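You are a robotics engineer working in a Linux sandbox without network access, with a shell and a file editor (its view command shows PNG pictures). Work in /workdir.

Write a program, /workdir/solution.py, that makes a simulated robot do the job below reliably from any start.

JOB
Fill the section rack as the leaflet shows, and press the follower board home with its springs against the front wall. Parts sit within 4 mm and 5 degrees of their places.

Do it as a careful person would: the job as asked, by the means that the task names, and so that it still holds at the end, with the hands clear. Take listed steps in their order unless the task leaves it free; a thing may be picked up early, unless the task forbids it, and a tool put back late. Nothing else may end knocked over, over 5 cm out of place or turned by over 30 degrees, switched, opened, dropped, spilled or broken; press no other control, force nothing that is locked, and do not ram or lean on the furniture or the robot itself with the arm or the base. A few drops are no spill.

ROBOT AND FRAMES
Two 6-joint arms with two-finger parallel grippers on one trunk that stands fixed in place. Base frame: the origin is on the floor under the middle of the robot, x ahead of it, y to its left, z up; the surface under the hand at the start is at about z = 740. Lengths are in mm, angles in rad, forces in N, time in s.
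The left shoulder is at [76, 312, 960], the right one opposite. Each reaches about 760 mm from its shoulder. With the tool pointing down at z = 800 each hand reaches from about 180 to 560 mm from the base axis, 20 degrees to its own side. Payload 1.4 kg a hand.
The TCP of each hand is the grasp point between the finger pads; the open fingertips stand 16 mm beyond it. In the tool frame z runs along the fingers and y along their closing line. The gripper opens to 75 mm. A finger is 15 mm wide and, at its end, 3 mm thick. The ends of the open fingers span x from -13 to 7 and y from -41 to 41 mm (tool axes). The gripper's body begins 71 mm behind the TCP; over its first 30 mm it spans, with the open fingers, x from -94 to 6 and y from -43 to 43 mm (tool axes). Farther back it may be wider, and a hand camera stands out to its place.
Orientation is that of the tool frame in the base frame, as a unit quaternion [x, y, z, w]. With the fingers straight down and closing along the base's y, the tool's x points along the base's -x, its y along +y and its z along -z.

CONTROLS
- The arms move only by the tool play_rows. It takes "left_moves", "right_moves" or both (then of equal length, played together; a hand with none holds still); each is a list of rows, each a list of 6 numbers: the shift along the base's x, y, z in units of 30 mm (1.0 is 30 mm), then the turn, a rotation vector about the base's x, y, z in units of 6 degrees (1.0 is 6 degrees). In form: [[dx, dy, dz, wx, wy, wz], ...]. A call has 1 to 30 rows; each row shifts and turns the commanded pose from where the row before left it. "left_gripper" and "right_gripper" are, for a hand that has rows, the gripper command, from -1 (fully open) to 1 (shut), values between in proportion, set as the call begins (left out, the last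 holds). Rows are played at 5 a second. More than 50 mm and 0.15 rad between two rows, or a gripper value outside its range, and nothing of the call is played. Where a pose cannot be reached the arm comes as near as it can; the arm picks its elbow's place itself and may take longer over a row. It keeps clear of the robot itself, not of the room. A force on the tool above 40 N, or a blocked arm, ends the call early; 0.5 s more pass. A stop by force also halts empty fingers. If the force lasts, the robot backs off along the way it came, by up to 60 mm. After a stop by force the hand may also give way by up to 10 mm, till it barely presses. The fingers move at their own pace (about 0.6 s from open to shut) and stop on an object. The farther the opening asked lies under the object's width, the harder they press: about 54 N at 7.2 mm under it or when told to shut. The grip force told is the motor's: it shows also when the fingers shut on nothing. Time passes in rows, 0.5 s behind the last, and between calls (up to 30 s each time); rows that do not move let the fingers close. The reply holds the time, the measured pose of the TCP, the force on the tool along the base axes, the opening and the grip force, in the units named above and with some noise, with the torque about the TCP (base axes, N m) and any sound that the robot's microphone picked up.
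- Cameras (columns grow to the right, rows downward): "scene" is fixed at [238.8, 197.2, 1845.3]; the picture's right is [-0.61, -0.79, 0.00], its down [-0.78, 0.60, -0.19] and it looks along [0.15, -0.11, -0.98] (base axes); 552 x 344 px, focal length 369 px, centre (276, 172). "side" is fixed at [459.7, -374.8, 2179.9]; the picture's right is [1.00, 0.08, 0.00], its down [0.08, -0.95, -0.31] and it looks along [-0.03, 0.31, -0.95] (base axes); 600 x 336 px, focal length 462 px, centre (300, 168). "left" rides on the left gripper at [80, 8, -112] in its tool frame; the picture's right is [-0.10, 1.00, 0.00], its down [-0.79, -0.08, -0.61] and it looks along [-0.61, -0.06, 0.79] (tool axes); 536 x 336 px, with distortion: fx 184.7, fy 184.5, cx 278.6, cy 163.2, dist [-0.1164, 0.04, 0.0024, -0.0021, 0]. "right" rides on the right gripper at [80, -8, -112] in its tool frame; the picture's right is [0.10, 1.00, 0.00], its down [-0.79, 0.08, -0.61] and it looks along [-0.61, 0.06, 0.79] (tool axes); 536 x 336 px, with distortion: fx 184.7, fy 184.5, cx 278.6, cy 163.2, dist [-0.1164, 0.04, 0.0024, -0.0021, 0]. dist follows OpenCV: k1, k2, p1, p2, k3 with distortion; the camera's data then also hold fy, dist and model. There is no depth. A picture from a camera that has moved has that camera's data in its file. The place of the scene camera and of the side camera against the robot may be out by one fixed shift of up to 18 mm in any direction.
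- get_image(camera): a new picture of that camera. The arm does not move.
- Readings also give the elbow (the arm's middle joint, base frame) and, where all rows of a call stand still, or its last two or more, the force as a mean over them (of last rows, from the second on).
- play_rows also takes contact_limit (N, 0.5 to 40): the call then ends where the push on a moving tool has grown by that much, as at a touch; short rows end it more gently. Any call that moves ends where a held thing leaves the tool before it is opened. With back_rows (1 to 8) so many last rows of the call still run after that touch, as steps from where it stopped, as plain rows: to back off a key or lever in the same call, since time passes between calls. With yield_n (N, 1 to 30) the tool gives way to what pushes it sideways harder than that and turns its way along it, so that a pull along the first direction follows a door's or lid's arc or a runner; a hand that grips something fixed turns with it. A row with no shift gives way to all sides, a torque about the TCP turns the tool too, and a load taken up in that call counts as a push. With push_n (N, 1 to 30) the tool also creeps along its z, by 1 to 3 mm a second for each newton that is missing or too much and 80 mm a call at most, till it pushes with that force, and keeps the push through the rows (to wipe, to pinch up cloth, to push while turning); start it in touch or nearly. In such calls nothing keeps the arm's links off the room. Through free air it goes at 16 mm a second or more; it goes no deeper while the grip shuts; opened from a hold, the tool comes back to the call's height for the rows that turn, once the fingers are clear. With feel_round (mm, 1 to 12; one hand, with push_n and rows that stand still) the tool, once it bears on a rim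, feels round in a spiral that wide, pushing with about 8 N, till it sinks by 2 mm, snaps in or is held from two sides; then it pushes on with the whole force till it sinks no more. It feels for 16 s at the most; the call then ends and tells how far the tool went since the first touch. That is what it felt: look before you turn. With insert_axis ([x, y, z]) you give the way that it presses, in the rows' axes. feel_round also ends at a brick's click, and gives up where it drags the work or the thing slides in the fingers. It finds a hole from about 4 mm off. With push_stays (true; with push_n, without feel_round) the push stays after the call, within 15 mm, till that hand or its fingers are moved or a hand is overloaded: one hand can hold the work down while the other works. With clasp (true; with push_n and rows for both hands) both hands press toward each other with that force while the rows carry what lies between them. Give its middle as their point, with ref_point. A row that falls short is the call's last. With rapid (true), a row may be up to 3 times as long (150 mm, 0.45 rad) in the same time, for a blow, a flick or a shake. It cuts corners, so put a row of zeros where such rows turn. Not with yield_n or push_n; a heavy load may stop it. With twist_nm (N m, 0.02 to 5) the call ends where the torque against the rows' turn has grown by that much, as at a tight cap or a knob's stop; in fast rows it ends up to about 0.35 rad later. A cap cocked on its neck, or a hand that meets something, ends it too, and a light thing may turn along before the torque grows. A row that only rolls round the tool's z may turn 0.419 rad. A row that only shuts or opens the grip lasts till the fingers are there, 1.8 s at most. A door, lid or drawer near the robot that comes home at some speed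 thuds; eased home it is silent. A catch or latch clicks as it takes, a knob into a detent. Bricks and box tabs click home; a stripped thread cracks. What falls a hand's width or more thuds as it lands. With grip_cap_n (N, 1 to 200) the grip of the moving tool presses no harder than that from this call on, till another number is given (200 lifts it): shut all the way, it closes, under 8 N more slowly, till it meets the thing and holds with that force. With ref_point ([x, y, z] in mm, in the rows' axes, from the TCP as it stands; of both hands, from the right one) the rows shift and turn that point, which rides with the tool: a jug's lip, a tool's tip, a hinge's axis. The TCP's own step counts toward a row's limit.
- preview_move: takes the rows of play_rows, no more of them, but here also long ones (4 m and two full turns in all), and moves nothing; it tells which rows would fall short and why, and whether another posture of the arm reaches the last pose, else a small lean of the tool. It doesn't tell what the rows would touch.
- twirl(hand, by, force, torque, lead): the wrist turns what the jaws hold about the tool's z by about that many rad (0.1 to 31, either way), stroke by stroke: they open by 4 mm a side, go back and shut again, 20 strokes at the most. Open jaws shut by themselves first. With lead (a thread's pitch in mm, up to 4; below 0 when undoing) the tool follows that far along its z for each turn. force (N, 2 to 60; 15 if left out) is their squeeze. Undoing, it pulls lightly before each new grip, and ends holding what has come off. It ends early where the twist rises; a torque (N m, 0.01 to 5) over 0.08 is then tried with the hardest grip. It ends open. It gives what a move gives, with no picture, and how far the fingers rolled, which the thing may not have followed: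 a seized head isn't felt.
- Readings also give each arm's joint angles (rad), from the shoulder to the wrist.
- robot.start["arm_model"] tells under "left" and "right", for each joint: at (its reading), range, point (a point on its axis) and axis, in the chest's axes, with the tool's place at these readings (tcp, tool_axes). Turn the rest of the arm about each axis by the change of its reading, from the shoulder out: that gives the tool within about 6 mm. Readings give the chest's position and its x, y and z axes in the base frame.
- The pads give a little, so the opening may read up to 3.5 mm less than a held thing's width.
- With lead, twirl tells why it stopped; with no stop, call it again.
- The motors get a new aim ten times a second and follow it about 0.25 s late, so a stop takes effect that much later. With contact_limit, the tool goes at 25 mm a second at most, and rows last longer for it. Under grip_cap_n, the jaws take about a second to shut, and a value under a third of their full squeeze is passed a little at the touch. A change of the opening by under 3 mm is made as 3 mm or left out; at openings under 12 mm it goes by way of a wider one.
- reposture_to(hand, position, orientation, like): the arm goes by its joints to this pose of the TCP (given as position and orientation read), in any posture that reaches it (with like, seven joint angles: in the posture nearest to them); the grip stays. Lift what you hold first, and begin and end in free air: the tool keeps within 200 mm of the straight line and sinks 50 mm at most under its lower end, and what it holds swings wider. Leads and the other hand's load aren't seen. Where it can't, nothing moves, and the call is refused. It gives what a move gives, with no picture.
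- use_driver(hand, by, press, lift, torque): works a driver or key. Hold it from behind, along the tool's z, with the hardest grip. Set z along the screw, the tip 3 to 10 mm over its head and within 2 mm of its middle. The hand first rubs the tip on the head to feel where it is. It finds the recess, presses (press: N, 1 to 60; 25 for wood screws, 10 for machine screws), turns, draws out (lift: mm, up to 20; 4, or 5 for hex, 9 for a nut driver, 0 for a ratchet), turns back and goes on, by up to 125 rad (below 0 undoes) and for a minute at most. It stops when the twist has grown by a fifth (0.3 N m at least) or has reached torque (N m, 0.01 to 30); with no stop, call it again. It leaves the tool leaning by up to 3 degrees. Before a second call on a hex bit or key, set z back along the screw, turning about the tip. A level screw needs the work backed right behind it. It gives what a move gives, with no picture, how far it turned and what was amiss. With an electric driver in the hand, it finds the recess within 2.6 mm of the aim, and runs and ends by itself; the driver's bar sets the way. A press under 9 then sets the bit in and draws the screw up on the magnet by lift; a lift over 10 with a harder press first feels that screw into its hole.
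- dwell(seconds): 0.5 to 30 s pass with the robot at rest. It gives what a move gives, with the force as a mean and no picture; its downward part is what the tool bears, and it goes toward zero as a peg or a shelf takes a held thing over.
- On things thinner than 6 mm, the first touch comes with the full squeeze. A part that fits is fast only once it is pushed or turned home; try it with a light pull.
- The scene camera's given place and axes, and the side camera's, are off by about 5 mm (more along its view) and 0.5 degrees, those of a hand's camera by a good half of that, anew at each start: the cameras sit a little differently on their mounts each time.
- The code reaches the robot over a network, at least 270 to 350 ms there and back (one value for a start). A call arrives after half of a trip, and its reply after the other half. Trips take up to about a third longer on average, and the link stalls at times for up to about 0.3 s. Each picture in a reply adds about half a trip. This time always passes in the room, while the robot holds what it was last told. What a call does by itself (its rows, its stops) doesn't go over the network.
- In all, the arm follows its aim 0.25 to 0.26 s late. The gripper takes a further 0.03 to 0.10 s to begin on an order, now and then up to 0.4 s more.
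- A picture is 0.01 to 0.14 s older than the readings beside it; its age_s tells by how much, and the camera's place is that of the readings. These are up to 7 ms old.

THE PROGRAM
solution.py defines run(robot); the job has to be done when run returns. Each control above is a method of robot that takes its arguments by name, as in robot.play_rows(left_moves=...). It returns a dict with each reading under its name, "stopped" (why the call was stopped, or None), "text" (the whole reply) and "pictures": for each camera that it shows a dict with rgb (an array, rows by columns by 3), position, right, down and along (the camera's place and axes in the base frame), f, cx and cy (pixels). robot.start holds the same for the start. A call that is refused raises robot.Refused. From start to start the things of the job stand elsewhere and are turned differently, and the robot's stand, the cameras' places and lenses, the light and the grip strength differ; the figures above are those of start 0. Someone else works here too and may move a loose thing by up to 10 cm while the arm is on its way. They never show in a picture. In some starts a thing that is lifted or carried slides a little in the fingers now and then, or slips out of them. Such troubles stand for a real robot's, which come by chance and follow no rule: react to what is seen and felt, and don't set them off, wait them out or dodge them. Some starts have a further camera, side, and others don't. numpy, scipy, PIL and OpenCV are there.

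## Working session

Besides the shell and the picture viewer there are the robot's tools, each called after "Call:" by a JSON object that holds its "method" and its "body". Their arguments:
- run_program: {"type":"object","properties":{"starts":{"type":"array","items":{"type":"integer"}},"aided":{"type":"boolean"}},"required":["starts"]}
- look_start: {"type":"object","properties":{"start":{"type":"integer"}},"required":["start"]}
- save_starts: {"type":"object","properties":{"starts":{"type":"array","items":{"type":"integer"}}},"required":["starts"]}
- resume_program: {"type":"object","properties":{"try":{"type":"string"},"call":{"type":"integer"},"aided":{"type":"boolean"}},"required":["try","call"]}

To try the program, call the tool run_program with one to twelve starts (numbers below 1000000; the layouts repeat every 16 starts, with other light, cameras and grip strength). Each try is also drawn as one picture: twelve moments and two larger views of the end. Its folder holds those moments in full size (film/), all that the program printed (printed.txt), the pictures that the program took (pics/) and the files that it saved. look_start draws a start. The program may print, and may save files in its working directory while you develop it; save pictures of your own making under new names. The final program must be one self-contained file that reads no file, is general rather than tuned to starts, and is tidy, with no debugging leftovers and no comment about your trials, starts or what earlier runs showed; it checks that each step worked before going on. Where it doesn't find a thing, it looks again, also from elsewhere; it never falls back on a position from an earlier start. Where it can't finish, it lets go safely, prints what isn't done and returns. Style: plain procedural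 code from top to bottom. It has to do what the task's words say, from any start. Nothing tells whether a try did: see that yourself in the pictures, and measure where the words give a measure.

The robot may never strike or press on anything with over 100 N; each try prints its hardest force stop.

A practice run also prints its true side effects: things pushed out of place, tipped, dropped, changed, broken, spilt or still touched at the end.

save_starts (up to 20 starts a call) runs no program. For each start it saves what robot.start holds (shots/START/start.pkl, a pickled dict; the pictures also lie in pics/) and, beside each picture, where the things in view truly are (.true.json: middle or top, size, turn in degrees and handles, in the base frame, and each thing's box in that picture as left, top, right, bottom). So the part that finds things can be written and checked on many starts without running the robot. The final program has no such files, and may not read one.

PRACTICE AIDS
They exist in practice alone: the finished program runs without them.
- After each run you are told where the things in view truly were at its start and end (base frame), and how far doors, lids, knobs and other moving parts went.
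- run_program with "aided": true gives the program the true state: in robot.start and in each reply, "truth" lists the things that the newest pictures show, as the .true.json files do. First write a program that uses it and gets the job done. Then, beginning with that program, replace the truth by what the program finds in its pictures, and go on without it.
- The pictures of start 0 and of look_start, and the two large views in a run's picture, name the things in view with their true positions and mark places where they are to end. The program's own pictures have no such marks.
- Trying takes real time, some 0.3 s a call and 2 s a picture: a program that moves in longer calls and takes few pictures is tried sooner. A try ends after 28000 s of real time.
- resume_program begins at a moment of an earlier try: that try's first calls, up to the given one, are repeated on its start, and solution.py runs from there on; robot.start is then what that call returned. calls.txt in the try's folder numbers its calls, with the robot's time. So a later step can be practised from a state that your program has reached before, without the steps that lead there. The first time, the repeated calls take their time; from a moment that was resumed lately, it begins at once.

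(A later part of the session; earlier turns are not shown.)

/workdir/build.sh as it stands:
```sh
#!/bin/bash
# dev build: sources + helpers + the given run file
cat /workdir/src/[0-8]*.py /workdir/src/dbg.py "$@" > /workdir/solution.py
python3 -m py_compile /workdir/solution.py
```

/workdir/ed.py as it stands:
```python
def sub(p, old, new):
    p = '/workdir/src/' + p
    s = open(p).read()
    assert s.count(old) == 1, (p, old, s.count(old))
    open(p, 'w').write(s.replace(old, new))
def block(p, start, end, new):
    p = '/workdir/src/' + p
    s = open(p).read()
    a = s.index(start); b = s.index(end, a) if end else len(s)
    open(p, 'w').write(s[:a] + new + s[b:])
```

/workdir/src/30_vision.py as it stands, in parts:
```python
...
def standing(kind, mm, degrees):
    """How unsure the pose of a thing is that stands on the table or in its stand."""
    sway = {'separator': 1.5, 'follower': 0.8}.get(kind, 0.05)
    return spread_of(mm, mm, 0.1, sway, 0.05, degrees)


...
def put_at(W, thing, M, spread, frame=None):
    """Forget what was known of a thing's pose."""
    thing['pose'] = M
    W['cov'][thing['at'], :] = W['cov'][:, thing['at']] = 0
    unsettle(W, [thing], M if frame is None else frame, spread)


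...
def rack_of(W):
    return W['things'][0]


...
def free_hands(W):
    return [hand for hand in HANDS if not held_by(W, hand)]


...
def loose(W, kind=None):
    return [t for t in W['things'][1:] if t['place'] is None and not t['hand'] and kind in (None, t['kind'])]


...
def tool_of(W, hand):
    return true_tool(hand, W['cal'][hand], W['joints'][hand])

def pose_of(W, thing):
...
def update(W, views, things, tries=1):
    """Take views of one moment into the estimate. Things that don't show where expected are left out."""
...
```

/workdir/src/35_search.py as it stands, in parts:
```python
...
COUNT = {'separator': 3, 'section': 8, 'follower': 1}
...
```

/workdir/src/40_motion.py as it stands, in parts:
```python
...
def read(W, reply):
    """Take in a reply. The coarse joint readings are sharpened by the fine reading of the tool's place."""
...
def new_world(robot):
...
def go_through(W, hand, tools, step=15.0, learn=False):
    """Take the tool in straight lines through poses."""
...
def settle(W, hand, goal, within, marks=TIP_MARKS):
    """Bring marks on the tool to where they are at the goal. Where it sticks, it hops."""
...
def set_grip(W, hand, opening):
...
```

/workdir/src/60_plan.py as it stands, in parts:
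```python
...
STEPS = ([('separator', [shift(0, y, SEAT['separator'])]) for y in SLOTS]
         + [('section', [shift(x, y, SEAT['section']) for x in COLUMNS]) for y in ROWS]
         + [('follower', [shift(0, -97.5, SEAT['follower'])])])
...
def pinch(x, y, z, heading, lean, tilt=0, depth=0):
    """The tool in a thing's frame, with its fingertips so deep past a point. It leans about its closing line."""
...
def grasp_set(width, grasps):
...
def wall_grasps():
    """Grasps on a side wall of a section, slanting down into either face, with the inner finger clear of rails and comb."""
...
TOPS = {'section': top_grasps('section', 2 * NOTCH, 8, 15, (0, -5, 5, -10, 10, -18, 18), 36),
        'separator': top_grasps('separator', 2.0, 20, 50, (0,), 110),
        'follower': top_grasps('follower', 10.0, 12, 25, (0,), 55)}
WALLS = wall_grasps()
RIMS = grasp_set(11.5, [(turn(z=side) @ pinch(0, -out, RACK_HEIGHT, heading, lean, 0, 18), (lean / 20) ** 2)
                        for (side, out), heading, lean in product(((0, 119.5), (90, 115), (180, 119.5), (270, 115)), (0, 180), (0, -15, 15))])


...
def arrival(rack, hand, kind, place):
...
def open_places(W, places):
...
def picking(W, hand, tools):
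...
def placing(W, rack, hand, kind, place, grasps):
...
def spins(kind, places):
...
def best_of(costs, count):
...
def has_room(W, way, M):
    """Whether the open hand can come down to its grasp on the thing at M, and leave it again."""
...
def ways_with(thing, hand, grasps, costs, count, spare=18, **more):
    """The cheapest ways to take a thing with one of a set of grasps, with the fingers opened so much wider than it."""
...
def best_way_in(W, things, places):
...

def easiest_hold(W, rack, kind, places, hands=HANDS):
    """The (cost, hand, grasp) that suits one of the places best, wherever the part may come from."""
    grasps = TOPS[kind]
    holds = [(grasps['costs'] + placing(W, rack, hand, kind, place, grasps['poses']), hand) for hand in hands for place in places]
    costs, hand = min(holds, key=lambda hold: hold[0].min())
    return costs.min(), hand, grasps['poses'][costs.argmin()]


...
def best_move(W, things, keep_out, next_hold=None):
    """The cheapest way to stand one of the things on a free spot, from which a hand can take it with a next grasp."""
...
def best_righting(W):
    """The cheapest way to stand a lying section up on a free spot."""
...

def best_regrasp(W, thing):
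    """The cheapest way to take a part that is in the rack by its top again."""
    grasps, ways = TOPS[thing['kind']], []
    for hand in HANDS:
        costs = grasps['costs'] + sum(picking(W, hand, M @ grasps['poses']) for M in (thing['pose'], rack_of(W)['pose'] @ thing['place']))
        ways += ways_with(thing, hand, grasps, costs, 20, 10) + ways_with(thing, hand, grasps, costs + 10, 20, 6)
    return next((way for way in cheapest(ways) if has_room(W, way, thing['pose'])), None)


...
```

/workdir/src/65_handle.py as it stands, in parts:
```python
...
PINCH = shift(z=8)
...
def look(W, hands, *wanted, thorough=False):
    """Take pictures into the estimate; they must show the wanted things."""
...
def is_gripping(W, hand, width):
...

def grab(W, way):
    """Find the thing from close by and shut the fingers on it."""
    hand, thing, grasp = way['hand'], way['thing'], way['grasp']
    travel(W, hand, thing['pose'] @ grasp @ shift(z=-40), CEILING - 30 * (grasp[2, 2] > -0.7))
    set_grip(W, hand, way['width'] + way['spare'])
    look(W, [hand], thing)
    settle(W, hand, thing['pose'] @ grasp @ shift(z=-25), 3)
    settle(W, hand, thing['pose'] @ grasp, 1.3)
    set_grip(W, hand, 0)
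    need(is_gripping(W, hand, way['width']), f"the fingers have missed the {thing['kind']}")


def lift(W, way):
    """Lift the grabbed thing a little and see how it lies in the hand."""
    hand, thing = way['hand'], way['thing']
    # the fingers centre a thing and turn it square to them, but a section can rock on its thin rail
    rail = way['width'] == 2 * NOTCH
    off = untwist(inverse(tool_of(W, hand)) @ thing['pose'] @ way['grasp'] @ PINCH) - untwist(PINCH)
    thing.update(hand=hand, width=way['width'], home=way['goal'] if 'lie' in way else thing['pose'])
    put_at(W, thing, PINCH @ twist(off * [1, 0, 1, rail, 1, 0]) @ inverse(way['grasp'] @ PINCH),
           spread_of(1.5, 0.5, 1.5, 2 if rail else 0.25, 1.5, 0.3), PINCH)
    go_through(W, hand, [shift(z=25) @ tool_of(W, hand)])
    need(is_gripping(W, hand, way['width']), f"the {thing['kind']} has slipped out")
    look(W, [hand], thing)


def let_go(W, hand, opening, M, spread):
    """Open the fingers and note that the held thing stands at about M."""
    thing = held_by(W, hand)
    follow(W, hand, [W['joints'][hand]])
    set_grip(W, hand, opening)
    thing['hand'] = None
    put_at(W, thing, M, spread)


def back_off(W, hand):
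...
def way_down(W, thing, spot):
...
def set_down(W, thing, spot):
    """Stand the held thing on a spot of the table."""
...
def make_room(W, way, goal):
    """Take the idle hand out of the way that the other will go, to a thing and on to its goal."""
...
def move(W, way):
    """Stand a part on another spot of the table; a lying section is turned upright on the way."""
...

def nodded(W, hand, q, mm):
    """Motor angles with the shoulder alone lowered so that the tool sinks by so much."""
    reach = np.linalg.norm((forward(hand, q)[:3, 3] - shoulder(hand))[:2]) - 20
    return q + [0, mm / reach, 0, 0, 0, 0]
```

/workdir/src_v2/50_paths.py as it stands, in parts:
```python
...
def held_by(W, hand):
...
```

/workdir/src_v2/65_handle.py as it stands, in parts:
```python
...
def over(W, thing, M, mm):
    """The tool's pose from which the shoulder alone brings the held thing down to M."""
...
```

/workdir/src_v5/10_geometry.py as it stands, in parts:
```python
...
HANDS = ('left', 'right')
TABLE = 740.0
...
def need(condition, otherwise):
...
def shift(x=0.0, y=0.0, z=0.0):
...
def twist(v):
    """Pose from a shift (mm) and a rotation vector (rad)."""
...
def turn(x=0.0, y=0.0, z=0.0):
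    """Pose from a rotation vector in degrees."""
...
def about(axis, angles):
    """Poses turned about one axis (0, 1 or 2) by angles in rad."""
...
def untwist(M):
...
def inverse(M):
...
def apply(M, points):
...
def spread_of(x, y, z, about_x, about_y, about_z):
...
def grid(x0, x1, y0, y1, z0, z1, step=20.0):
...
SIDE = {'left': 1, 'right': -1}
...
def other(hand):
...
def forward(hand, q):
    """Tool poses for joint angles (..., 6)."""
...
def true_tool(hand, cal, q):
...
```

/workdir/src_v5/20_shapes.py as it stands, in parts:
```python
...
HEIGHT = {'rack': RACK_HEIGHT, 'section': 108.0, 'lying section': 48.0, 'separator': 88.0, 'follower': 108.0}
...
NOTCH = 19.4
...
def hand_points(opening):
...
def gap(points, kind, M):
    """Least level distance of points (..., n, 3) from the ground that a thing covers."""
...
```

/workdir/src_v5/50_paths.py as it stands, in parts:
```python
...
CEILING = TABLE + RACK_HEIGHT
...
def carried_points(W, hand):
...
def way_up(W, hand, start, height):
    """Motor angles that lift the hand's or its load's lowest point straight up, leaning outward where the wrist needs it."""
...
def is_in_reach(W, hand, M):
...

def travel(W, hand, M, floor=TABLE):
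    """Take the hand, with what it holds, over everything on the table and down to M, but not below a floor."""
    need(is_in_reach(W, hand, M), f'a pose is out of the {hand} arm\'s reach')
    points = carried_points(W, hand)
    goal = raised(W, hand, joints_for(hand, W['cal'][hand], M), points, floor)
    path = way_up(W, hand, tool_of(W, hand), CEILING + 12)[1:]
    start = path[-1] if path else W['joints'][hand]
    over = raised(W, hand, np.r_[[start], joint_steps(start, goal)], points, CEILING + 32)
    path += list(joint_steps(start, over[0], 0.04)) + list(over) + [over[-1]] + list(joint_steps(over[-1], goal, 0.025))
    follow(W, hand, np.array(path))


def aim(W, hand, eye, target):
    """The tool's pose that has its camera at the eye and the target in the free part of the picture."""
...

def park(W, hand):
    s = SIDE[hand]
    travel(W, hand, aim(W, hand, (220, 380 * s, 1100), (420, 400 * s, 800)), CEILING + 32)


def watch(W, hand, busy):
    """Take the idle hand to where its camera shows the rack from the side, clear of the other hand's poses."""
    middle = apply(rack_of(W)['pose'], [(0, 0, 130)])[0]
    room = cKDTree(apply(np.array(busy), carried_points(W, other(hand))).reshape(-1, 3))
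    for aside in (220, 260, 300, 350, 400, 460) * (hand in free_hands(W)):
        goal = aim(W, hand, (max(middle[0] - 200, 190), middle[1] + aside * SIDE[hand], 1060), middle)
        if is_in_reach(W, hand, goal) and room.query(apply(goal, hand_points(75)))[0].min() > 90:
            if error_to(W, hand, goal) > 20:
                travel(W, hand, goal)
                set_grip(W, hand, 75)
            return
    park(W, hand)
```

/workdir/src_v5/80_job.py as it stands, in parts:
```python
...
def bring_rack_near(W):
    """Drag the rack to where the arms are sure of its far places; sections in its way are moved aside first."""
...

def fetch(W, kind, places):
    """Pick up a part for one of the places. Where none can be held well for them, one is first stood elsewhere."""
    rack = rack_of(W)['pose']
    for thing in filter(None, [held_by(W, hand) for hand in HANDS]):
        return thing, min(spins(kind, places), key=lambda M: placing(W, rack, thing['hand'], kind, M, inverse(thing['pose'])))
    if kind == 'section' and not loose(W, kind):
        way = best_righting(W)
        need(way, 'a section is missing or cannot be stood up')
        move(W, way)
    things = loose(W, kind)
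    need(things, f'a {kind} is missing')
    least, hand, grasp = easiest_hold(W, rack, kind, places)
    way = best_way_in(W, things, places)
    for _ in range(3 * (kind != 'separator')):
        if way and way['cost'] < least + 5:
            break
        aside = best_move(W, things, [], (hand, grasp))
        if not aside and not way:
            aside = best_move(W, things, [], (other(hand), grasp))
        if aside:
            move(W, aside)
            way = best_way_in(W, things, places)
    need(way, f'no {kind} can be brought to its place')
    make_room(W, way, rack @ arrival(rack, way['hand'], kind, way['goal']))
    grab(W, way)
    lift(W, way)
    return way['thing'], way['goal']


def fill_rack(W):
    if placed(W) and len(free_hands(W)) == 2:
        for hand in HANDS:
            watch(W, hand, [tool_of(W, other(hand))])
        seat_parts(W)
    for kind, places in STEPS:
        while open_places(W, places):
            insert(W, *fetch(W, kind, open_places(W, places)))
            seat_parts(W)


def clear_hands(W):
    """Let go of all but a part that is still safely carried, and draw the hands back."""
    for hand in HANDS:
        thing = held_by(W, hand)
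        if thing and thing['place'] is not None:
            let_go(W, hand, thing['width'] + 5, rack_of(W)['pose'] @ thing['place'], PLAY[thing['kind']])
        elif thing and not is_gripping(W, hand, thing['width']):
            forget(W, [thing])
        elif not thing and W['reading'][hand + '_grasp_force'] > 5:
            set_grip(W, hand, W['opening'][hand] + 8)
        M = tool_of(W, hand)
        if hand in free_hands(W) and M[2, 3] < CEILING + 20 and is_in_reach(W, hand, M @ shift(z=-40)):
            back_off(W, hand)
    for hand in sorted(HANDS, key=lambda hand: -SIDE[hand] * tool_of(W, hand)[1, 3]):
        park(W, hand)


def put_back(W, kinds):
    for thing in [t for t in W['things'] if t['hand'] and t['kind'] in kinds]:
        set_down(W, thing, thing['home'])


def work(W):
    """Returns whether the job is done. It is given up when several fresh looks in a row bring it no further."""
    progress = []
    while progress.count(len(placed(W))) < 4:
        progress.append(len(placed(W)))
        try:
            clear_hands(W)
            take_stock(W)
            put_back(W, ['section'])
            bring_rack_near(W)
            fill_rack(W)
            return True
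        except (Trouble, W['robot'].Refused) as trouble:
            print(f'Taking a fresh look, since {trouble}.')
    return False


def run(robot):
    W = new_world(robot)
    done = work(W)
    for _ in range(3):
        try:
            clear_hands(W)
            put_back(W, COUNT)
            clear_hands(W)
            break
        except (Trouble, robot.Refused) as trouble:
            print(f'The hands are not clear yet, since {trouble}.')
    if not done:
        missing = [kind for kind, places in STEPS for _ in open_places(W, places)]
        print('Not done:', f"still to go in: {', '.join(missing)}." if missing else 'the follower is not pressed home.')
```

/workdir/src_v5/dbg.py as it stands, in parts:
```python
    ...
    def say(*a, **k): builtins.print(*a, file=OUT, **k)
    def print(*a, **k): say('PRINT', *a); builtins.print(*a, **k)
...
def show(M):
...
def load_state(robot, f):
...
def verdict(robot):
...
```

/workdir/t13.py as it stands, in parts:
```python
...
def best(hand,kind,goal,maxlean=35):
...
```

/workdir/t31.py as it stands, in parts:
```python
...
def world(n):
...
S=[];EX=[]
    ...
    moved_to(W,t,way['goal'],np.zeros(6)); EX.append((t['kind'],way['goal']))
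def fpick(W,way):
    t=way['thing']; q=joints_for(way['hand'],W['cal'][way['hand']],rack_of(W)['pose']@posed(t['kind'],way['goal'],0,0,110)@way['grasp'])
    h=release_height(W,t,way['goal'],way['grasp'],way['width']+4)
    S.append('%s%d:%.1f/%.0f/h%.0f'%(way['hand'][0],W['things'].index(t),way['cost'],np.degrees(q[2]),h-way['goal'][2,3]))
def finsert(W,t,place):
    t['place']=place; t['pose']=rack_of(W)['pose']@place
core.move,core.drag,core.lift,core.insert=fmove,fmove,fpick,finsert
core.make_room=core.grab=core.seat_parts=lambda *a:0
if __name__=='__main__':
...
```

```bash
cd /workdir && cat > e60.py <<'EOF'
from ed import *
# --- grasps at a board's end and the hand-over
sub('60_plan.py', "WALLS = wall_grasps()\n", """WALLS = wall_grasps()
ENDS = grasp_set(10.0, [(turn(z=end) @ pinch(x, 0, HEIGHT['follower'] - 1.5, heading, lean * (1 if heading == 0 else -1), 0, 15),
                         (x / 50) ** 2) for end, heading, x, lean in product((0, 180), (0, 180), range(45, 96, 10), (35, 45, 55))])
""")
sub('60_plan.py', "def best_regrasp(W, thing):", '''def best_takeover(W, thing, giver, hold, places):
    """The cheapest way for the other hand to take a board, at a spot in the air, that the giver has in a hold."""
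    hand, kind, grasps, ways = other(giver), thing['kind'], TOPS[thing['kind']], []
    spots = np.array([shift(*p) for p in grid(240, 440, -160, 160, CEILING + 15, CEILING + 15)])
    spots = (spots[:, None] @ about(2, np.radians(range(0, 360, 15)))).reshape(-1, 4, 4)
    giving, points = picking(W, giver, spots @ hold), hand_points(grasps['width'] + 18)
    room = cKDTree(apply(hold, points)).query(apply(grasps['poses'], points))[0].min(1)
    for place in spins(kind, places):
        costs = grasps['costs'] + placing(W, rack_of(W)['pose'], hand, kind, place, grasps['poses'])
        for way in ways_with(thing, hand, grasps, np.where(room > 35, costs + 100 / (room + 1), np.inf), 6):
            toll = giving + picking(W, hand, spots @ way['grasp'])
            ways += [dict(way, cost=way['cost'] + toll[n], spot=spots[n]) for n in best_of(toll, 1)]
    return min(ways, key=lambda way: way['cost'], default=None)


def best_offer(W, thing, places):
    """The cheapest way to take the follower by an end, so that the other hand can take it over."""
    ways = []
    for hand in HANDS:
        for way in ways_with(thing, hand, ENDS, ENDS['costs'] + picking(W, hand, thing['pose'] @ ENDS['poses']), 24):
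            taking = has_room(W, way, thing['pose']) and best_takeover(W, thing, hand, way['grasp'], places)
            ways += [dict(way, cost=way['cost'] + taking['cost'], spot=taking['spot'])] if taking else []
    return min(ways, key=lambda way: way['cost'], default=None)


def best_regrasp(W, thing):''')
EOF
python3 e60.py && cat > t56.py <<'EOF'
from t31 import *
W=world(0); bring_rack_near(W); print(S)
t=loose(W,'follower')[0]; places=STEPS[-1][1]
print(show(t['pose']),show(rack_of(W)['pose']))
for G in ENDS['poses'][:3]: print(show(G), apply(G,[(0,0,-100)]))
for G in ENDS['poses'][18:21]: print(show(G), apply(G,[(0,0,-100)]))
for hand in HANDS:
    for way in ways_with(t, hand, ENDS, ENDS['costs'] + picking(W, hand, t['pose'] @ ENDS['poses']), 40):
        k=best_takeover(W,t,hand,way['grasp'],places)
        print(hand,'%.1f'%way['cost'],show(way['grasp']),has_room(W,way,t['pose']),k and ('%.1f'%k['cost'],show(k['spot']),show(k['grasp'])))
t0=time.time(); w=best_offer(W,t,places); print(time.time()-t0, w['cost'],show(w['grasp']))
EOF
python3 t56.py
```

```text
['[move sec11 r 0.7 (306,-75)>(296,-172,-0)]', '[drag rac0 l 7.7 (501,31)>(421,31,0)]']
[ 475.  -309.6  748. ] [-180.    0.    0.] [421.  31. 740.] [3. 0. 0.]
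[ 45.6   0.  107.3] [180. -35. 180.] [[102.93   0.   189.23]]
[ 45.7   0.  107.2] [180. -45. 180.] [[116.42   0.   177.92]]
[ 45.8   0.  107.1] [180. -55. 180.] [[127.73   0.   164.43]]
[ 45.6  -0.  107.3] [ -0.  35. 180.] [[102.93  -0.   189.23]]
[ 45.7  -0.  107.2] [ -0.  45. 180.] [[116.42  -0.   177.92]]
[ 45.8  -0.  107.1] [ -0.  55. 180.] [[127.73  -0.   164.43]]
right 0.8 [ 45.6  -0.  107.3] [ -0.  35. 180.] True None
right 0.8 [ 45.8  -0.  107.1] [ -0.  55. 180.] True None
right 0.8 [ 45.7  -0.  107.2] [ -0.  45. 180.] True None
right 1.2 [ 55.6  -0.  107.3] [ -0.  35. 180.] True None
right 1.2 [ 55.8  -0.  107.1] [ -0.  55. 180.] True ('5.2', '[440. 140. 871.] [-90.   0.   0.]', '[-27.3   0.  109.8] [180.  35. 180.]')
right 1.2 [ 55.7  -0.  107.2] [ -0.  45. 180.] True None
right 1.7 [ 65.6  -0.  107.3] [ -0.  35. 180.] True None
right 1.7 [ 65.7  -0.  107.2] [ -0.  45. 180.] True None
right 1.7 [ 65.8  -0.  107.1] [ -0.  55. 180.] True ('4.7', '[300.  40. 871.] [-105.    0.    0.]', '[-27.3   0.  109.8] [180.  35. 180.]')
right 2.2 [ 75.6  -0.  107.3] [ -0.  35. 180.] True None
right 2.2 [ 75.8  -0.  107.1] [ -0.  55. 180.] True ('4.4', '[360. 160. 871.] [-90.   0.   0.]', '[-27.3   0.  109.8] [180.  35. 180.]')
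right 2.2 [ 75.7  -0.  107.2] [ -0.  45. 180.] True ('5.2', '[300.  20. 871.] [-105.    0.    0.]', '[-27.3   0.  109.8] [180.  35. 180.]')
right 2.9 [ 85.7  -0.  107.2] [ -0.  45. 180.] True ('4.7', '[320.   0. 871.] [-90.   0.   0.]', '[-27.3   0.  109.8] [180.  35. 180.]')
right 2.9 [ 85.6  -0.  107.3] [ -0.  35. 180.] True None
right 2.9 [ 85.8  -0.  107.1] [ -0.  55. 180.] True ('4.2', '[360.  20. 871.] [-105.    0.    0.]', '[-27.3   0.  109.8] [180.  35. 180.]')
right 3.6 [ 95.6  -0.  107.3] [ -0.  35. 180.] True ('5.2', '[280.  20. 871.] [-105.    0.    0.]', '[-27.3   0.  109.8] [180.  35. 180.]')
right 3.6 [ 95.7  -0.  107.2] [ -0.  45. 180.] True ('4.4', '[360.  20. 871.] [-90.   0.   0.]', '[-27.3   0.  109.8] [180.  35. 180.]')
right 4.8 [ 95.8  -0.  107.1] [ -0.  55. 180.] True ('4.0', '[300.  20. 871.] [-90.   0.   0.]', '[-27.3   0.  109.8] [180.  35. 180.]')
1.5712316036224365 6.434870658729783 [ 65.8  -0.  107.1] [ -0.  55. 180.]
```

```bash
cd /workdir && cat > e61.py <<'EOF'
from ed import *
block('60_plan.py', "ENDS = grasp_set(", "RIMS = grasp_set(", """ENDS = grasp_set(10.0, [(turn(z=end) @ pinch(x, 0, HEIGHT['follower'] - 1.5, 90 - 90 * s, lean * s, 0, 15), (x / 50) ** 2)
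                        for end, s, x, lean in product((0, 180), (1, -1), range(65, 96, 10), (45, 55))])
""")
sub('60_plan.py', "cost=way['cost'] + taking['cost'], spot=taking['spot'])]", "cost=way['cost'] + taking['cost'], goal=taking['spot'])]")
sub('60_plan.py', "spot=spots[n]) for n in best_of(toll, 1)]", "goal=spots[n]) for n in best_of(toll, 1)]")
sub('60_plan.py', "goal=taking['spot'])]", "goal=taking['goal'])]")
sub('50_paths.py', '''def travel(W, hand, M, floor=TABLE):
    """Take the hand, with what it holds, over everything on the table and down to M, but not below a floor."""''',
'''def travel(W, hand, M, floor=TABLE, ceiling=CEILING):
    """Take the hand, with what it holds, over everything up to a ceiling and down to M, but not below a floor."""''')
sub('50_paths.py', "path = way_up(W, hand, tool_of(W, hand), CEILING + 12)[1:]", "path = way_up(W, hand, tool_of(W, hand), ceiling + 12)[1:]")
sub('50_paths.py', "points, CEILING + 32)\n    path +=", "points, ceiling + 32)\n    path +=")
block('65_handle.py', "def grab(W, way):", "def lift(W, way):", '''def grab(W, way):
    """Find the thing from close by and shut the fingers on it."""
    hand, thing, grasp = way['hand'], way['thing'], way['grasp']
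    ceiling = max(CEILING, pose_of(W, thing)[2, 3] + HEIGHT[thing['kind']]) if thing['hand'] else CEILING
    travel(W, hand, pose_of(W, thing) @ grasp @ shift(z=-40), ceiling - 30 * (grasp[2, 2] > -0.7), ceiling)
    set_grip(W, hand, way['width'] + way['spare'])
    look(W, HANDS if thing['hand'] else [hand], thing)
    settle(W, hand, pose_of(W, thing) @ grasp @ shift(z=-25), 3)
    settle(W, hand, pose_of(W, thing) @ grasp, 1.3)
    set_grip(W, hand, 0)
    need(is_gripping(W, hand, way['width']), f"the fingers have missed the {thing['kind']}")


''')
block('65_handle.py', "def lift(W, way):", "def let_go(", '''def note_grip(W, way):
    """The fingers centre a thing and turn it square to them, but a section can rock on its thin rail."""
    hand, thing, rail = way['hand'], way['thing'], way['width'] == 2 * NOTCH
    off = untwist(inverse(tool_of(W, hand)) @ pose_of(W, thing) @ way['grasp'] @ PINCH) - untwist(PINCH)
    thing.update(hand=hand, width=way['width'])
    put_at(W, thing, PINCH @ twist(off * [1, 0, 1, rail, 1, 0]) @ inverse(way['grasp'] @ PINCH),
           spread_of(1.5, 0.5, 1.5, 2 if rail else 0.25, 1.5, 0.3), PINCH)


def lift(W, way):
    """Lift the grabbed thing a little and see how it lies in the hand."""
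    hand, thing = way['hand'], way['thing']
    thing['home'] = way['goal'] if 'lie' in way else thing['pose']
    note_grip(W, way)
    go_through(W, hand, [shift(z=25) @ tool_of(W, hand)])
    need(is_gripping(W, hand, way['width']), f"the {thing['kind']} has slipped out")
    look(W, [hand], thing)


''')
sub('65_handle.py', "def nodded(W, hand, q, mm):", '''def hand_over(W, thing, places):
    """Pass the held board to the other hand, in a hold that suits one of the places."""
    giver = thing['hand']
    way = best_takeover(W, thing, giver, inverse(thing['pose']), places)
    need(way, f"the {thing['kind']} cannot be passed to the other hand")
    park(W, way['hand'])
    travel(W, giver, way['goal'] @ inverse(thing['pose']))
    need(is_gripping(W, giver, thing['width']), f"the {thing['kind']} has slipped out")
    look(W, [giver], thing, thorough=True)
    grab(W, way)
    note_grip(W, way)
    set_grip(W, giver, way['width'] + 18)
    go_through(W, giver, [shift(z=20) @ tool_of(W, giver) @ shift(z=-70)])
    travel(W, giver, parking(W, giver), CEILING + 32, way['goal'][2, 3] + HEIGHT[thing['kind']])
    need(is_gripping(W, way['hand'], way['width']), f"the {thing['kind']} has slipped out")
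    look(W, [way['hand']], thing)


def nodded(W, hand, q, mm):''')
block('50_paths.py', "def park(W, hand):", "def watch(", '''def parking(W, hand):
    return aim(W, hand, (220, 380 * SIDE[hand], 1100), (420, 400 * SIDE[hand], 800))


def park(W, hand):
    travel(W, hand, parking(W, hand), CEILING + 32)


''')
block('80_job.py', "def fetch(W, kind, places):", "def fill_rack(W):", '''def pick_up(W, kind, places):
    """Pick up a part for one of the places. A section that can't be held well for them is first stood elsewhere."""
    rack = rack_of(W)['pose']
    if kind == 'section' and not loose(W, kind):
        way = best_righting(W)
        need(way, 'a section is missing or cannot be stood up')
        move(W, way)
    things = loose(W, kind)
    need(things, f'a {kind} is missing')
    least, hand, grasp = easiest_hold(W, rack, kind, places)
    way = best_way_in(W, things, places)
    for _ in range(3 * (kind == 'section')):
        if way and way['cost'] < least + 5:
            break
        aside = best_move(W, things, [], (hand, grasp))
        if not aside and not way:
            aside = best_move(W, things, [], (other(hand), grasp))
        if aside:
            move(W, aside)
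            way = best_way_in(W, things, places)
    if way:
        goal = rack @ arrival(rack, way['hand'], kind, way['goal'])
    else:
        way = best_offer(W, things[0], places) if kind == 'follower' else None
        need(way, f'no {kind} can be brought to its place')
        goal = way['goal']
    make_room(W, way, goal)
    grab(W, way)
    lift(W, way)


def fetch(W, kind, places):
    """Get a part into a hand that can bring it to one of the places. Returns the part and its place."""
    if len(free_hands(W)) == 2:
        pick_up(W, kind, places)
    thing = next(t for t in W['things'] if t['hand'])
    for _ in range(2):
        cost, place = min(((placing(W, rack_of(W)['pose'], thing['hand'], kind, M, inverse(thing['pose'])), M)
                           for M in spins(kind, places)), key=lambda choice: choice[0])
        if np.isfinite(cost) or kind != 'follower':
            break
        hand_over(W, thing, places)
    return thing, place


''')
EOF
python3 e61.py && ./build.sh && python3 t31.py 1 8 && grep -n "STATE" runs/041_start112/out.txt | tail -8
```

```text
Traceback (most recent call last):
  File "/workdir/t31.py", line 25, in <module>
    try: bring_rack_near(W); t1=time.time(); fill_rack(W)
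                                             ~~~~~~~~~^^^
  File "/workdir/src/80_job.py", line 112, in fill_rack
    insert(W, *fetch(W, kind, open_places(W, places)))
               ~~~~~^^^^^^^^^^^^^^^^^^^^^^^^^^^^^^^^^
  File "/workdir/src/80_job.py", line 95, in fetch
    thing = next(t for t in W['things'] if t['hand'])
StopIteration
```

```bash
cd /workdir && cat > e62.py <<'EOF'
from ed import *
sub('50_paths.py', '''def travel(W, hand, M, floor=TABLE, ceiling=CEILING):
    """Take the hand, with what it holds, over everything up to a ceiling and down to M, but not below a floor."""''',
'''def ceiling_for(W, hand, M):
    """How high things reach on a hand's way to M. The other hand's load counts where the way begins or ends at it."""
    load = held_by(W, other(hand))
    if load and gap(np.array([tool_of(W, hand), M])[:, :3, 3], load['kind'], pose_of(W, load)) < 60:
        return max(CEILING, pose_of(W, load)[2, 3] + HEIGHT[load['kind']])
    return CEILING


def travel(W, hand, M, floor=TABLE):
    """Take the hand, with what it holds, over everything on the table and down to M, but not below a floor."""''')
sub('50_paths.py', "    points = carried_points(W, hand)\n    goal = raised", "    points, ceiling = carried_points(W, hand), ceiling_for(W, hand, M)\n    goal = raised")
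block('50_paths.py', "def parking(W, hand):", "def watch(", '''def park(W, hand):
    s = SIDE[hand]
    travel(W, hand, aim(W, hand, (220, 380 * s, 1100), (420, 400 * s, 800)), CEILING + 32)


''')
sub('65_handle.py', '''    ceiling = max(CEILING, pose_of(W, thing)[2, 3] + HEIGHT[thing['kind']]) if thing['hand'] else CEILING
    travel(W, hand, pose_of(W, thing) @ grasp @ shift(z=-40), ceiling - 30 * (grasp[2, 2] > -0.7), ceiling)
''', '''    travel(W, hand, pose_of(W, thing) @ grasp @ shift(z=-40), CEILING - 30 * (grasp[2, 2] > -0.7))
''')
block('65_handle.py', "def hand_over(W, thing, places):", "def nodded(", '''def hand_over(W, way):
    """Hold a board up in the air and let the other hand take it."""
    taker, thing = way['hand'], way['thing']
    giver = other(taker)
    park(W, taker)
    travel(W, giver, way['goal'] @ inverse(thing['pose']))
    need(is_gripping(W, giver, way['width']), f"the {thing['kind']} has slipped out")
    look(W, [giver], thing, thorough=True)
    grab(W, way)
    note_grip(W, way)
    set_grip(W, giver, way['width'] + 18)
    back_off(W, giver)
    park(W, giver)
    need(is_gripping(W, taker, way['width']), f"the {thing['kind']} has slipped out")
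    look(W, [taker], thing)


''')
block('80_job.py', "def fetch(W, kind, places):", "def fill_rack(W):", '''def fetch(W, kind, places):
    """Get a part into a hand that can bring it to one of the places. Returns the part and its place."""
    if len(free_hands(W)) == 2:
        pick_up(W, kind, places)
    thing = next(t for t in W['things'] if t['hand'])
    if kind != 'section' and best_place(W, thing, places)[0] == np.inf:
        way = best_takeover(W, thing, thing['hand'], inverse(thing['pose']), places)
        if way:
            hand_over(W, way)
    return thing, best_place(W, thing, places)[1]


''')
sub('60_plan.py', "def easiest_hold(", '''def best_place(W, thing, places):
    """The (cost, place) that suits the hold on a thing best."""
    rack, kind, hold = rack_of(W)['pose'], thing['kind'], inverse(thing['pose'])
    return min(((placing(W, rack, thing['hand'], kind, M, hold), M) for M in spins(kind, places)), key=lambda pair: pair[0])


def easiest_hold(''')
sub('80_job.py', '''        M = tool_of(W, hand)
        if hand in free_hands(W) and M[2, 3] < CEILING + 20 and is_in_reach(W, hand, M @ shift(z=-40)):
''', '''        M = tool_of(W, hand)
        if hand in free_hands(W) and M[2, 3] < ceiling_for(W, hand, M) + 20 and is_in_reach(W, hand, M @ shift(z=-40)):
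''')
sub('80_job.py', '''    for hand in sorted(HANDS, key=lambda hand: -SIDE[hand] * tool_of(W, hand)[1, 3]):
''', '''    for hand in sorted(HANDS, key=lambda hand: -SIDE[hand] * tool_of(W, hand)[1, 3]):
''')
block('80_job.py', "def put_back(W, kinds):", "def work(W):", '''def put_back(W, kinds):
    for thing in [t for t in W['things'] if t['hand'] and t['kind'] in kinds]:
        set_down(W, thing, thing['home'])


def put_back_by_touch(W):
    """Lower what is still held until it bears on something, at the spot that it came from, and let it go."""
    for hand in set(HANDS) - set(free_hands(W)):
        thing = held_by(W, hand)
        travel(W, hand, true_tool(hand, W['cal'][hand], way_down(W, thing, thing['home'])[0]))
        read(W, W['robot'].play_rows(**{hand + '_moves': [[0, 0, -0.2, 0, 0, 0]] * 25}, contact_limit=15))
        W['command'][hand] = forward(hand, W['joints'][hand])
        let_go(W, hand, 75, thing['home'], standing(thing['kind'], 10, 5))


''')
block('80_job.py', "def run(robot):", None, '''def run(robot):
    W = new_world(robot)
    done = work(W)
    for attempt in range(4):
        try:
            if attempt > 1:
                put_back_by_touch(W)
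            clear_hands(W)
            put_back(W, COUNT)
            clear_hands(W)
            break
        except (Trouble, robot.Refused) as trouble:
            print(f'The hands are not clear yet, since {trouble}.')
    if not done:
        missing = [kind for kind, places in STEPS for _ in open_places(W, places)]
        print('Not done:', f"still to go in: {', '.join(missing)}." if missing else 'the follower is not pressed home.')
''')
s=open('t31.py').read()
s=s.replace('''def fpick(W,way):
    t=way['thing'];''','''def fpick(W,way):
    t=way['thing']; t.update(hand=way['hand'],pose=inverse(way['grasp']))
    if way['goal'][2,3]>500: S.append('offer %s %.1f'%(way['hand'],way['cost'])); return
   ''').replace("t['place']=place;","t['place']=place; t['hand']=None;").replace("core.make_room=","core.hand_over=fpick\ncore.make_room=")
open('t31.py','w').write(s)
EOF
python3 e62.py && ./build.sh && python3 t31.py 0 1 && grep -n "STATE\|^--" runs/041_start112/out.txt | tail -12
```

```text
0 32s+3s [move sec11 r 0.7 (306,-75)>(296,-172,-0)] [drag rac0 l 7.7 (501,31)>(421,31,0)] l1:0.0/64/h0 l2:0.2/65/h0 l3:0.5/64/h0 l6:0.0/85/h7 l8:1.0/78/h10 l10:0.2/81/h2 l11:1.4/78/h3 r7:0.6/63/h3 l9:2.4/75/h3 l4:3.1/73/h3 [wall sec5 r 3.7 (648,-176)>(552,-192,15)] r5:2.8/75/h3 offer right 6.4 offer left 4.7
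1 35s+1s [move sec11 r 0.9 (298,-12)>(300,-142,-0)] [drag rac0 l 7.3 (486,77)>(366,57,0)] l1:0.3/66/h0 l2:0.0/73/h0 l3:0.0/82/h0 l6:0.4/75/h5 r7:2.0/59/h12 l4:0.3/74/h2 r9:0.9/65/h3 l8:0.0/85/h1 r11:0.4/67/h2 l10:0.0/93/h1 r5:2.3/100/h2 r12:0.3/69/h14
256:STATE s26 t 2220.3 calls 915
259:STATE s27 t 2220.3 calls 915
263:STATE s28 t 2528.1 calls 1037
265:STATE s29 t 2549.1 calls 1043
268:STATE s30 t 2549.1 calls 1043
272:STATE s31 t 2860.8 calls 1165
274:STATE s32 t 2882.2 calls 1171
277:STATE s33 t 2882.2 calls 1171
281:STATE s34 t 3175.9 calls 1287
283:STATE s35 t 3196.8 calls 1293
286:STATE s36 t 3196.8 calls 1293
287:STATE s37 t 3209.2 calls 1295
```

```bash
cd /workdir && grep -n "STATE\|^--" runs/041_start112/out.txt | sed -n 20,48p | cut -c1-200; ls ex; tail -n 30 $(ls -t ex/*.py | head -1)
```

```text
92:STATE s13 t 770.7 calls 302
93:-- section 8 at [299. 288.] left cost 0.2 G [  1.4  -0.  114.4] [ -0.  10. 180.] -> [54. 88.] 180 t 770.7
106:STATE s14 t 852.6 calls 340
107:-- section 7 at [ 293. -180.] left cost 0.8 G [ 10.2  -0.  114. ] [ -0.  20. 180.] -> [54. 37.] 180 t 860.2
118:STATE s15 t 939.0 calls 375
119:-- section 6 at [ 496. -177.] right cost 1.7 G [  0.8   0.8 111. ] [ -1.8   9.8 169.8] -> [-54.  37.] 180 t 946.1
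130:STATE s16 t 1024.7 calls 411
131:-- section 5 at [ 401. -182.] right cost 0.4 G [ -0.5  -0.5 112.8] [179.6   5.  175. ] -> [-54. -15.] 0 t 1034.1
161:STATE s17 t 1234.7 calls 507
165:STATE s18 t 1294.5 calls 529
171:STATE s19 t 1335.5 calls 546
172:-- section 5 at [ 397. -182.] right cost 0.3 G [ -0.5  -0.5 112.8] [179.6   5.  175. ] -> [-54. -15.] 0 t 1343.3
187:STATE s20 t 1461.7 calls 601
188:-- section 10 at [625. 235.] left cost 1.7 G [  3.2   0.5 111.9] [ -2.9  29.9 174.2] -> [ 54. -15.] 180 t 1471.0
199:STATE s21 t 1551.9 calls 641
200:-- section 9 at [ 645. -181.] right cost 3.9 G [-52.5  24.9  62.7] [ 90.  48. 180.] -> [ 512. -179.] 83 t 1561.2
208:-- section 9 at [ 509. -179.] right cost 0.2 G [ -1.4   0.  114.4] [180.  10. 180.] -> [-54. -66.] 0 t 1618.5
219:STATE s22 t 1695.9 calls 703
220:-- lying section 12 at [543. 106.] left cost 4.6 G [52.5  8.7 48.9] [ 90.  42. 180.] -> [551.  59.] 161 t 1704.5
228:-- section 12 at [549.  58.] left cost 1.3 G [  2.7  -0.5 112.2] [   2.3   24.9 -174.5] -> [ 54. -66.] 180 t 1761.0
239:STATE s23 t 1836.5 calls 765
240:-- follower 11 at [ 473. -315.] right cost 2.0 G [  0.3  -0.  110.5] [ -0.   5. 180.] -> [ 297. -278.] 105 t 1845.7
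250:STATE s24 t 1893.1 calls 789
254:STATE s25 t 2198.9 calls 909
256:STATE s26 t 2220.3 calls 915
259:STATE s27 t 2220.3 calls 915
263:STATE s28 t 2528.1 calls 1037
265:STATE s29 t 2549.1 calls 1043
268:STATE s30 t 2549.1 calls 1043
common.py
e1.py
e10.py
e2.py
e3.py
e4.py
e5.py
e6.py
e7.py
e8.py
e9.py
r1.py
r2.py
r3.py
r4.py

def enter_section(W, thing, place, stray):
    s, top, front = np.sign(place[0, 3]), SEPARATOR_TOP, place[1, 3] < SLOTS[2]
    if not enter_rim(W, thing, place, (-5 if front else -1.5) + stray):
        return False
    steps = [(2.5 + stray, top + 2, 7), (2.5 + stray, top - 6, 7), (-2, top - 6, 7), (-2, top - 10, 3), (-1, top - 16)]
    for step in steps:
        M = posed('section', place, s, *step)
        lead(W, thing, M); a = est_rel(W, thing); q = joints_for(thing['hand'], W['cal'][thing['hand']], tool_for(W, thing, M))
        say('   step', step, a, 'dq', np.degrees(q - W['joints'][thing['hand']]).round(1), np.degrees(q).round())
        seen_heights(W, thing)
    raise Trouble('end')
ENTER['section'] = enter_section
def run(robot):
    W = load_state(robot, '/workdir/runs/039_start111/s7.pkl')
    try:
        insert(W, *fetch(W, 'section', open_places(W, STEPS[3][1])))
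    except Exception: say(traceback.format_exc()[-200:])
```

```bash
cd /workdir && cat > ex/r5.py <<'EOF'

def run(robot):
    W = load_state(robot, '/workdir/runs/041_start112/s23.pkl')
    try:
        fill_rack(W); clear_hands(W)
    except Exception: say(traceback.format_exc()[-900:])
    verdict(robot)
EOF
./build.sh ex/r5.py; ls runs/041_start112 | grep -v "look_\|ov_\|^s[0-9]"
```

```text
calls.txt
film
film.png
out.txt
pics
printed.txt
solution.py
stock_12.pkl
stock_18.pkl
stock_2.pkl
stock_25.pkl
stock_28.pkl
stock_31.pkl
stock_34.pkl
stock_5.pkl
```

Call:
{"method": "resume_program", "body": {"try": "041_start112", "call": 765, "aided": true}}

```text
start 112: the program ran to its end; ended at 2020 s after 78 calls; force stops 0; side effects: none; picture: runs/042_start112/film.png
truly, at the start (base frame, mm): section rack middle [501.0, 31.0, 798.0], turned 3.0 degrees; separator middle [475.0, 439.0, 792.0], turned 0.0 degrees; separator middle [475.0, 406.0, 792.0], turned 0.0 degrees; separator middle [475.0, 371.0, 792.0], turned 0.0 degrees; comb section middle [625.0, 242.0, 794.0], turned -67.0 degrees; comb section middle [647.0, -176.0, 794.0], turned -82.0 degrees; comb section middle [508.0, 280.0, 794.0], turned -81.0 degrees; comb section middle [498.0, -173.0, 794.0], turned -80.0 degrees; comb section middle [396.0, 282.0, 794.0], turned -97.0 degrees; comb section middle [403.0, -178.0, 794.0], turned -89.0 degrees; comb section middle [299.0, 290.0, 794.0], turned -68.0 degrees; comb section middle [306.0, -75.0, 794.0], turned -100.0 degrees; sprung follower board middle [475.0, -304.0, 802.0], turned -180.0 degrees
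truly, at the end (base frame, mm): section rack middle [342.0, 61.0, 798.0], turned 1.0 degrees; separator middle [343.0, 21.0, 800.0], turned 1.0 degrees; separator middle [341.0, 124.0, 800.0], turned 1.0 degrees; separator middle [342.0, 73.0, 800.0], turned 1.0 degrees; comb section middle [396.0, 48.0, 800.0], turned 1.0 degrees; comb section middle [289.0, -7.0, 800.0], turned -178.0 degrees; comb section middle [397.0, -3.0, 800.0], turned -178.0 degrees; comb section middle [286.0, 98.0, 800.0], turned 1.0 degrees; comb section middle [285.0, 148.0, 800.0], turned -179.0 degrees; comb section middle [287.0, 46.0, 800.0], turned -179.0 degrees; comb section middle [395.0, 151.0, 800.0], turned 1.0 degrees; comb section middle [395.0, 99.0, 800.0], turned 1.0 degrees; sprung follower board middle [344.0, -41.0, 801.0], turned 1.0 degrees
```

```bash
cd /workdir && cat runs/042_start112/out.txt | cut -c1-220
```

```text
    1 seat_part 77/67/83 c [ 56.2 -66.4  59.2] z 5.0..5.5 rot [-0.   0.3  0.4] T [ 53.9 -65.9  60. ] tilt 180 foot 6 R 342 61 1
STATE s1 t 1850.6 calls 6
-- follower 11 at [ 473. -315.] right cost 6.5 G [ 85.8  -0.  107.1] [ -0.  55. 180.] -> [400.  20.] -90 t 1850.6
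    2 grab      72 c [ 127.5 -374.1   62.4] z 7.9..8.9 rot [-0.6 -0.2 -1.1] T [ 126.6 -367.3   62. ] tilt 0 foot 8 R 342 61 1
      grip 9.4
    3 lift      83 c [ 118.6 -374.3   77.6] z 20.5..26.8 rot [-0.6  1.6 -1.6] T [ 122.6 -367.2   76. ] tilt 2 foot 18 R 342 61 1
    4 hand_over 76 c [ 56.1 -44.5 178.1] z 120.7..127.5 rot [-1.   1.7 88. ] T [ 49.3 -41.9 177. ] tilt 3 foot 118 R 342 61 1
-- follower 11 at [35. -0.] left cost 3.6 G [-14.2   0.  110.1] [180.  25. 180.] -> [400.  20.] -90 t 1890.3
    5 grab      67 c [ 55.9 -41.5 176.5] z 117.5..127.7 rot [-1.8  2.4 88. ] T [ 49.3 -41.9 177. ] tilt 3 foot 118 R 342 61 1
      grip 9.4
    6 hand_over 62 c [ 55.9 -40.8 177.3] z 119.4..127.3 rot [-1.4  1.8 87.9] T [ 50.3 -41.9 178. ] tilt 3 foot 118 R 342 61 1
    7 insert    75/69 c [ -2.5 -97.2 193.3] z 134.6..144.1 rot [ 0.4 -2.5 -0.1] T [  -2.8 -103.   193. ] tilt 2 foot 134 R 342 61 1
    8 line_up   74/68 c [   0.8 -100.9  180.6] z 121.3..132.0 rot [-0.7 -2.8 -0. ] T [   1.1 -107.   180. ] tilt 3 foot 120 R 342 61 1
      lined     c [   0.8 -100.9  180.6] z 121.3..132.0 rot [-0.7 -2.8 -0. ] q3 74
    9 enter_rim 72/72 c [ -0.2 -99.6 159.2] z 104.6..105.7 rot [ 0.3 -0.3  0.2] T [  -0.8 -105.   159. ] tilt 0 foot 104 R 342 61 1
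      let go c [ -0.5 -96.9  68.8] z 14.6..14.9 rot [0.2 0.1 0.1] open 14
   10 seat_part 69/73/77/79 c [ -0.1 -96.9  60.8] z 6.6..7.0 rot [ 0.2  0.1 -0.2] T [   0.2 -102.    61. ] tilt 0 foot 7 R 342 61 1
   11 press     70/76 c [  0.6 -97.   60.8] z 6.8..6.8 rot [ 0.2  0.  -0.1] T [   0.2 -102.    61. ] tilt 0 foot 7 R 342 61 1
   12 seat_part 71/65/80/79 c [ -0.6 -96.7  60.6] z 6.6..6.7 rot [ 0.3 -0.  -0. ] T [   0.2 -102.    61. ] tilt 0 foot 7 R 342 61 1
STATE s2 t 2001.0 calls 71
VERDICT [1.6 0.  1. ] [1, 1, 0, 1, 1, 2, 1, 1, 1, 1, 1, 1]
```

View /workdir/runs/042_start112/film.png

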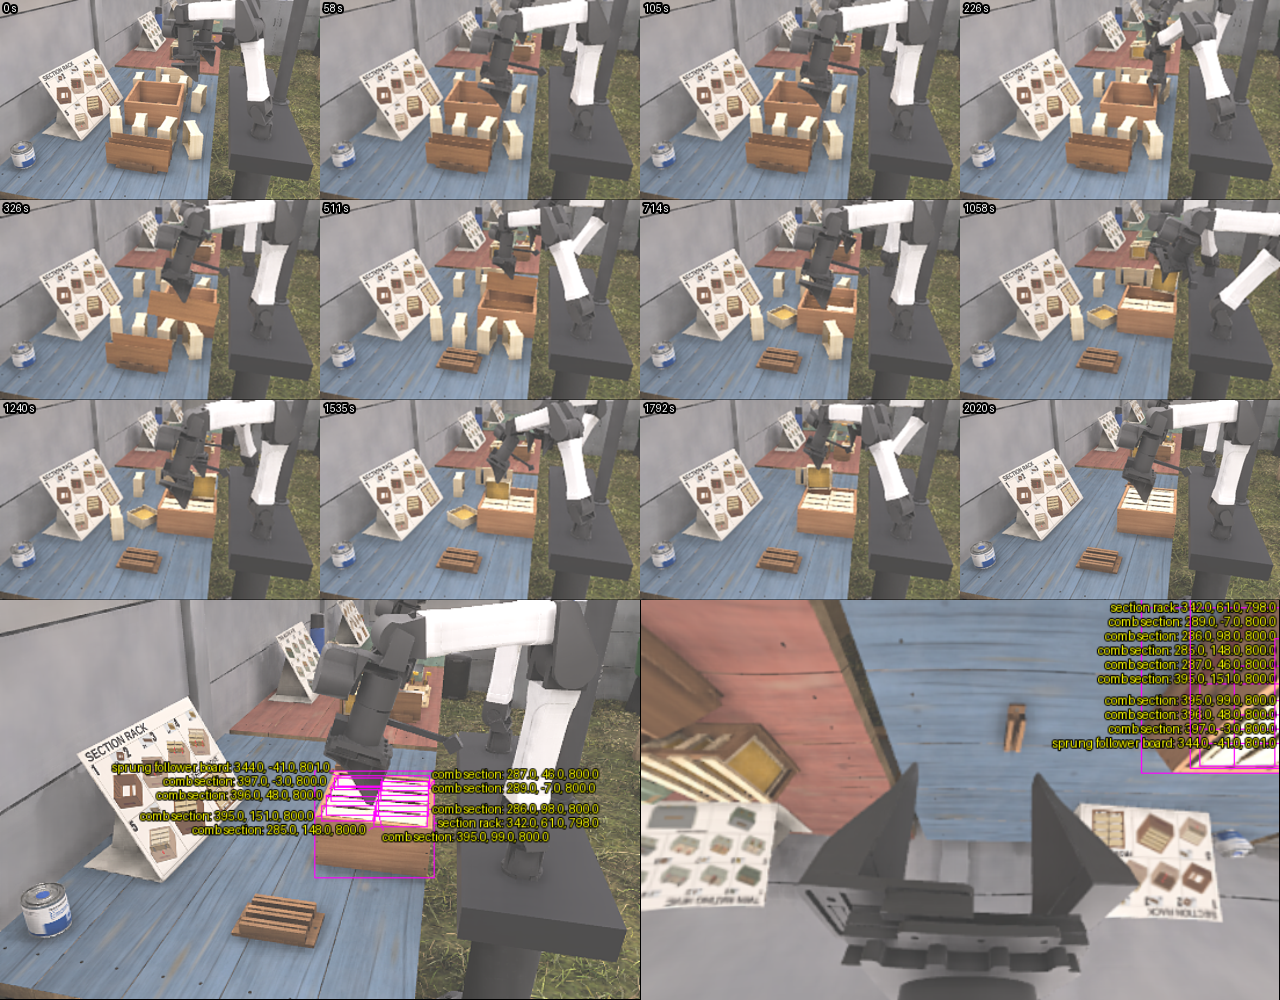

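```bash
cd /workdir && rm -rf src_v6 && cp -r src src_v6 && ./build.sh && df -h /workdir | tail -1 && du -sh runs
```

```text
/dev/vda        252G  9.0G   73G  12% /
7.5G	runs
```

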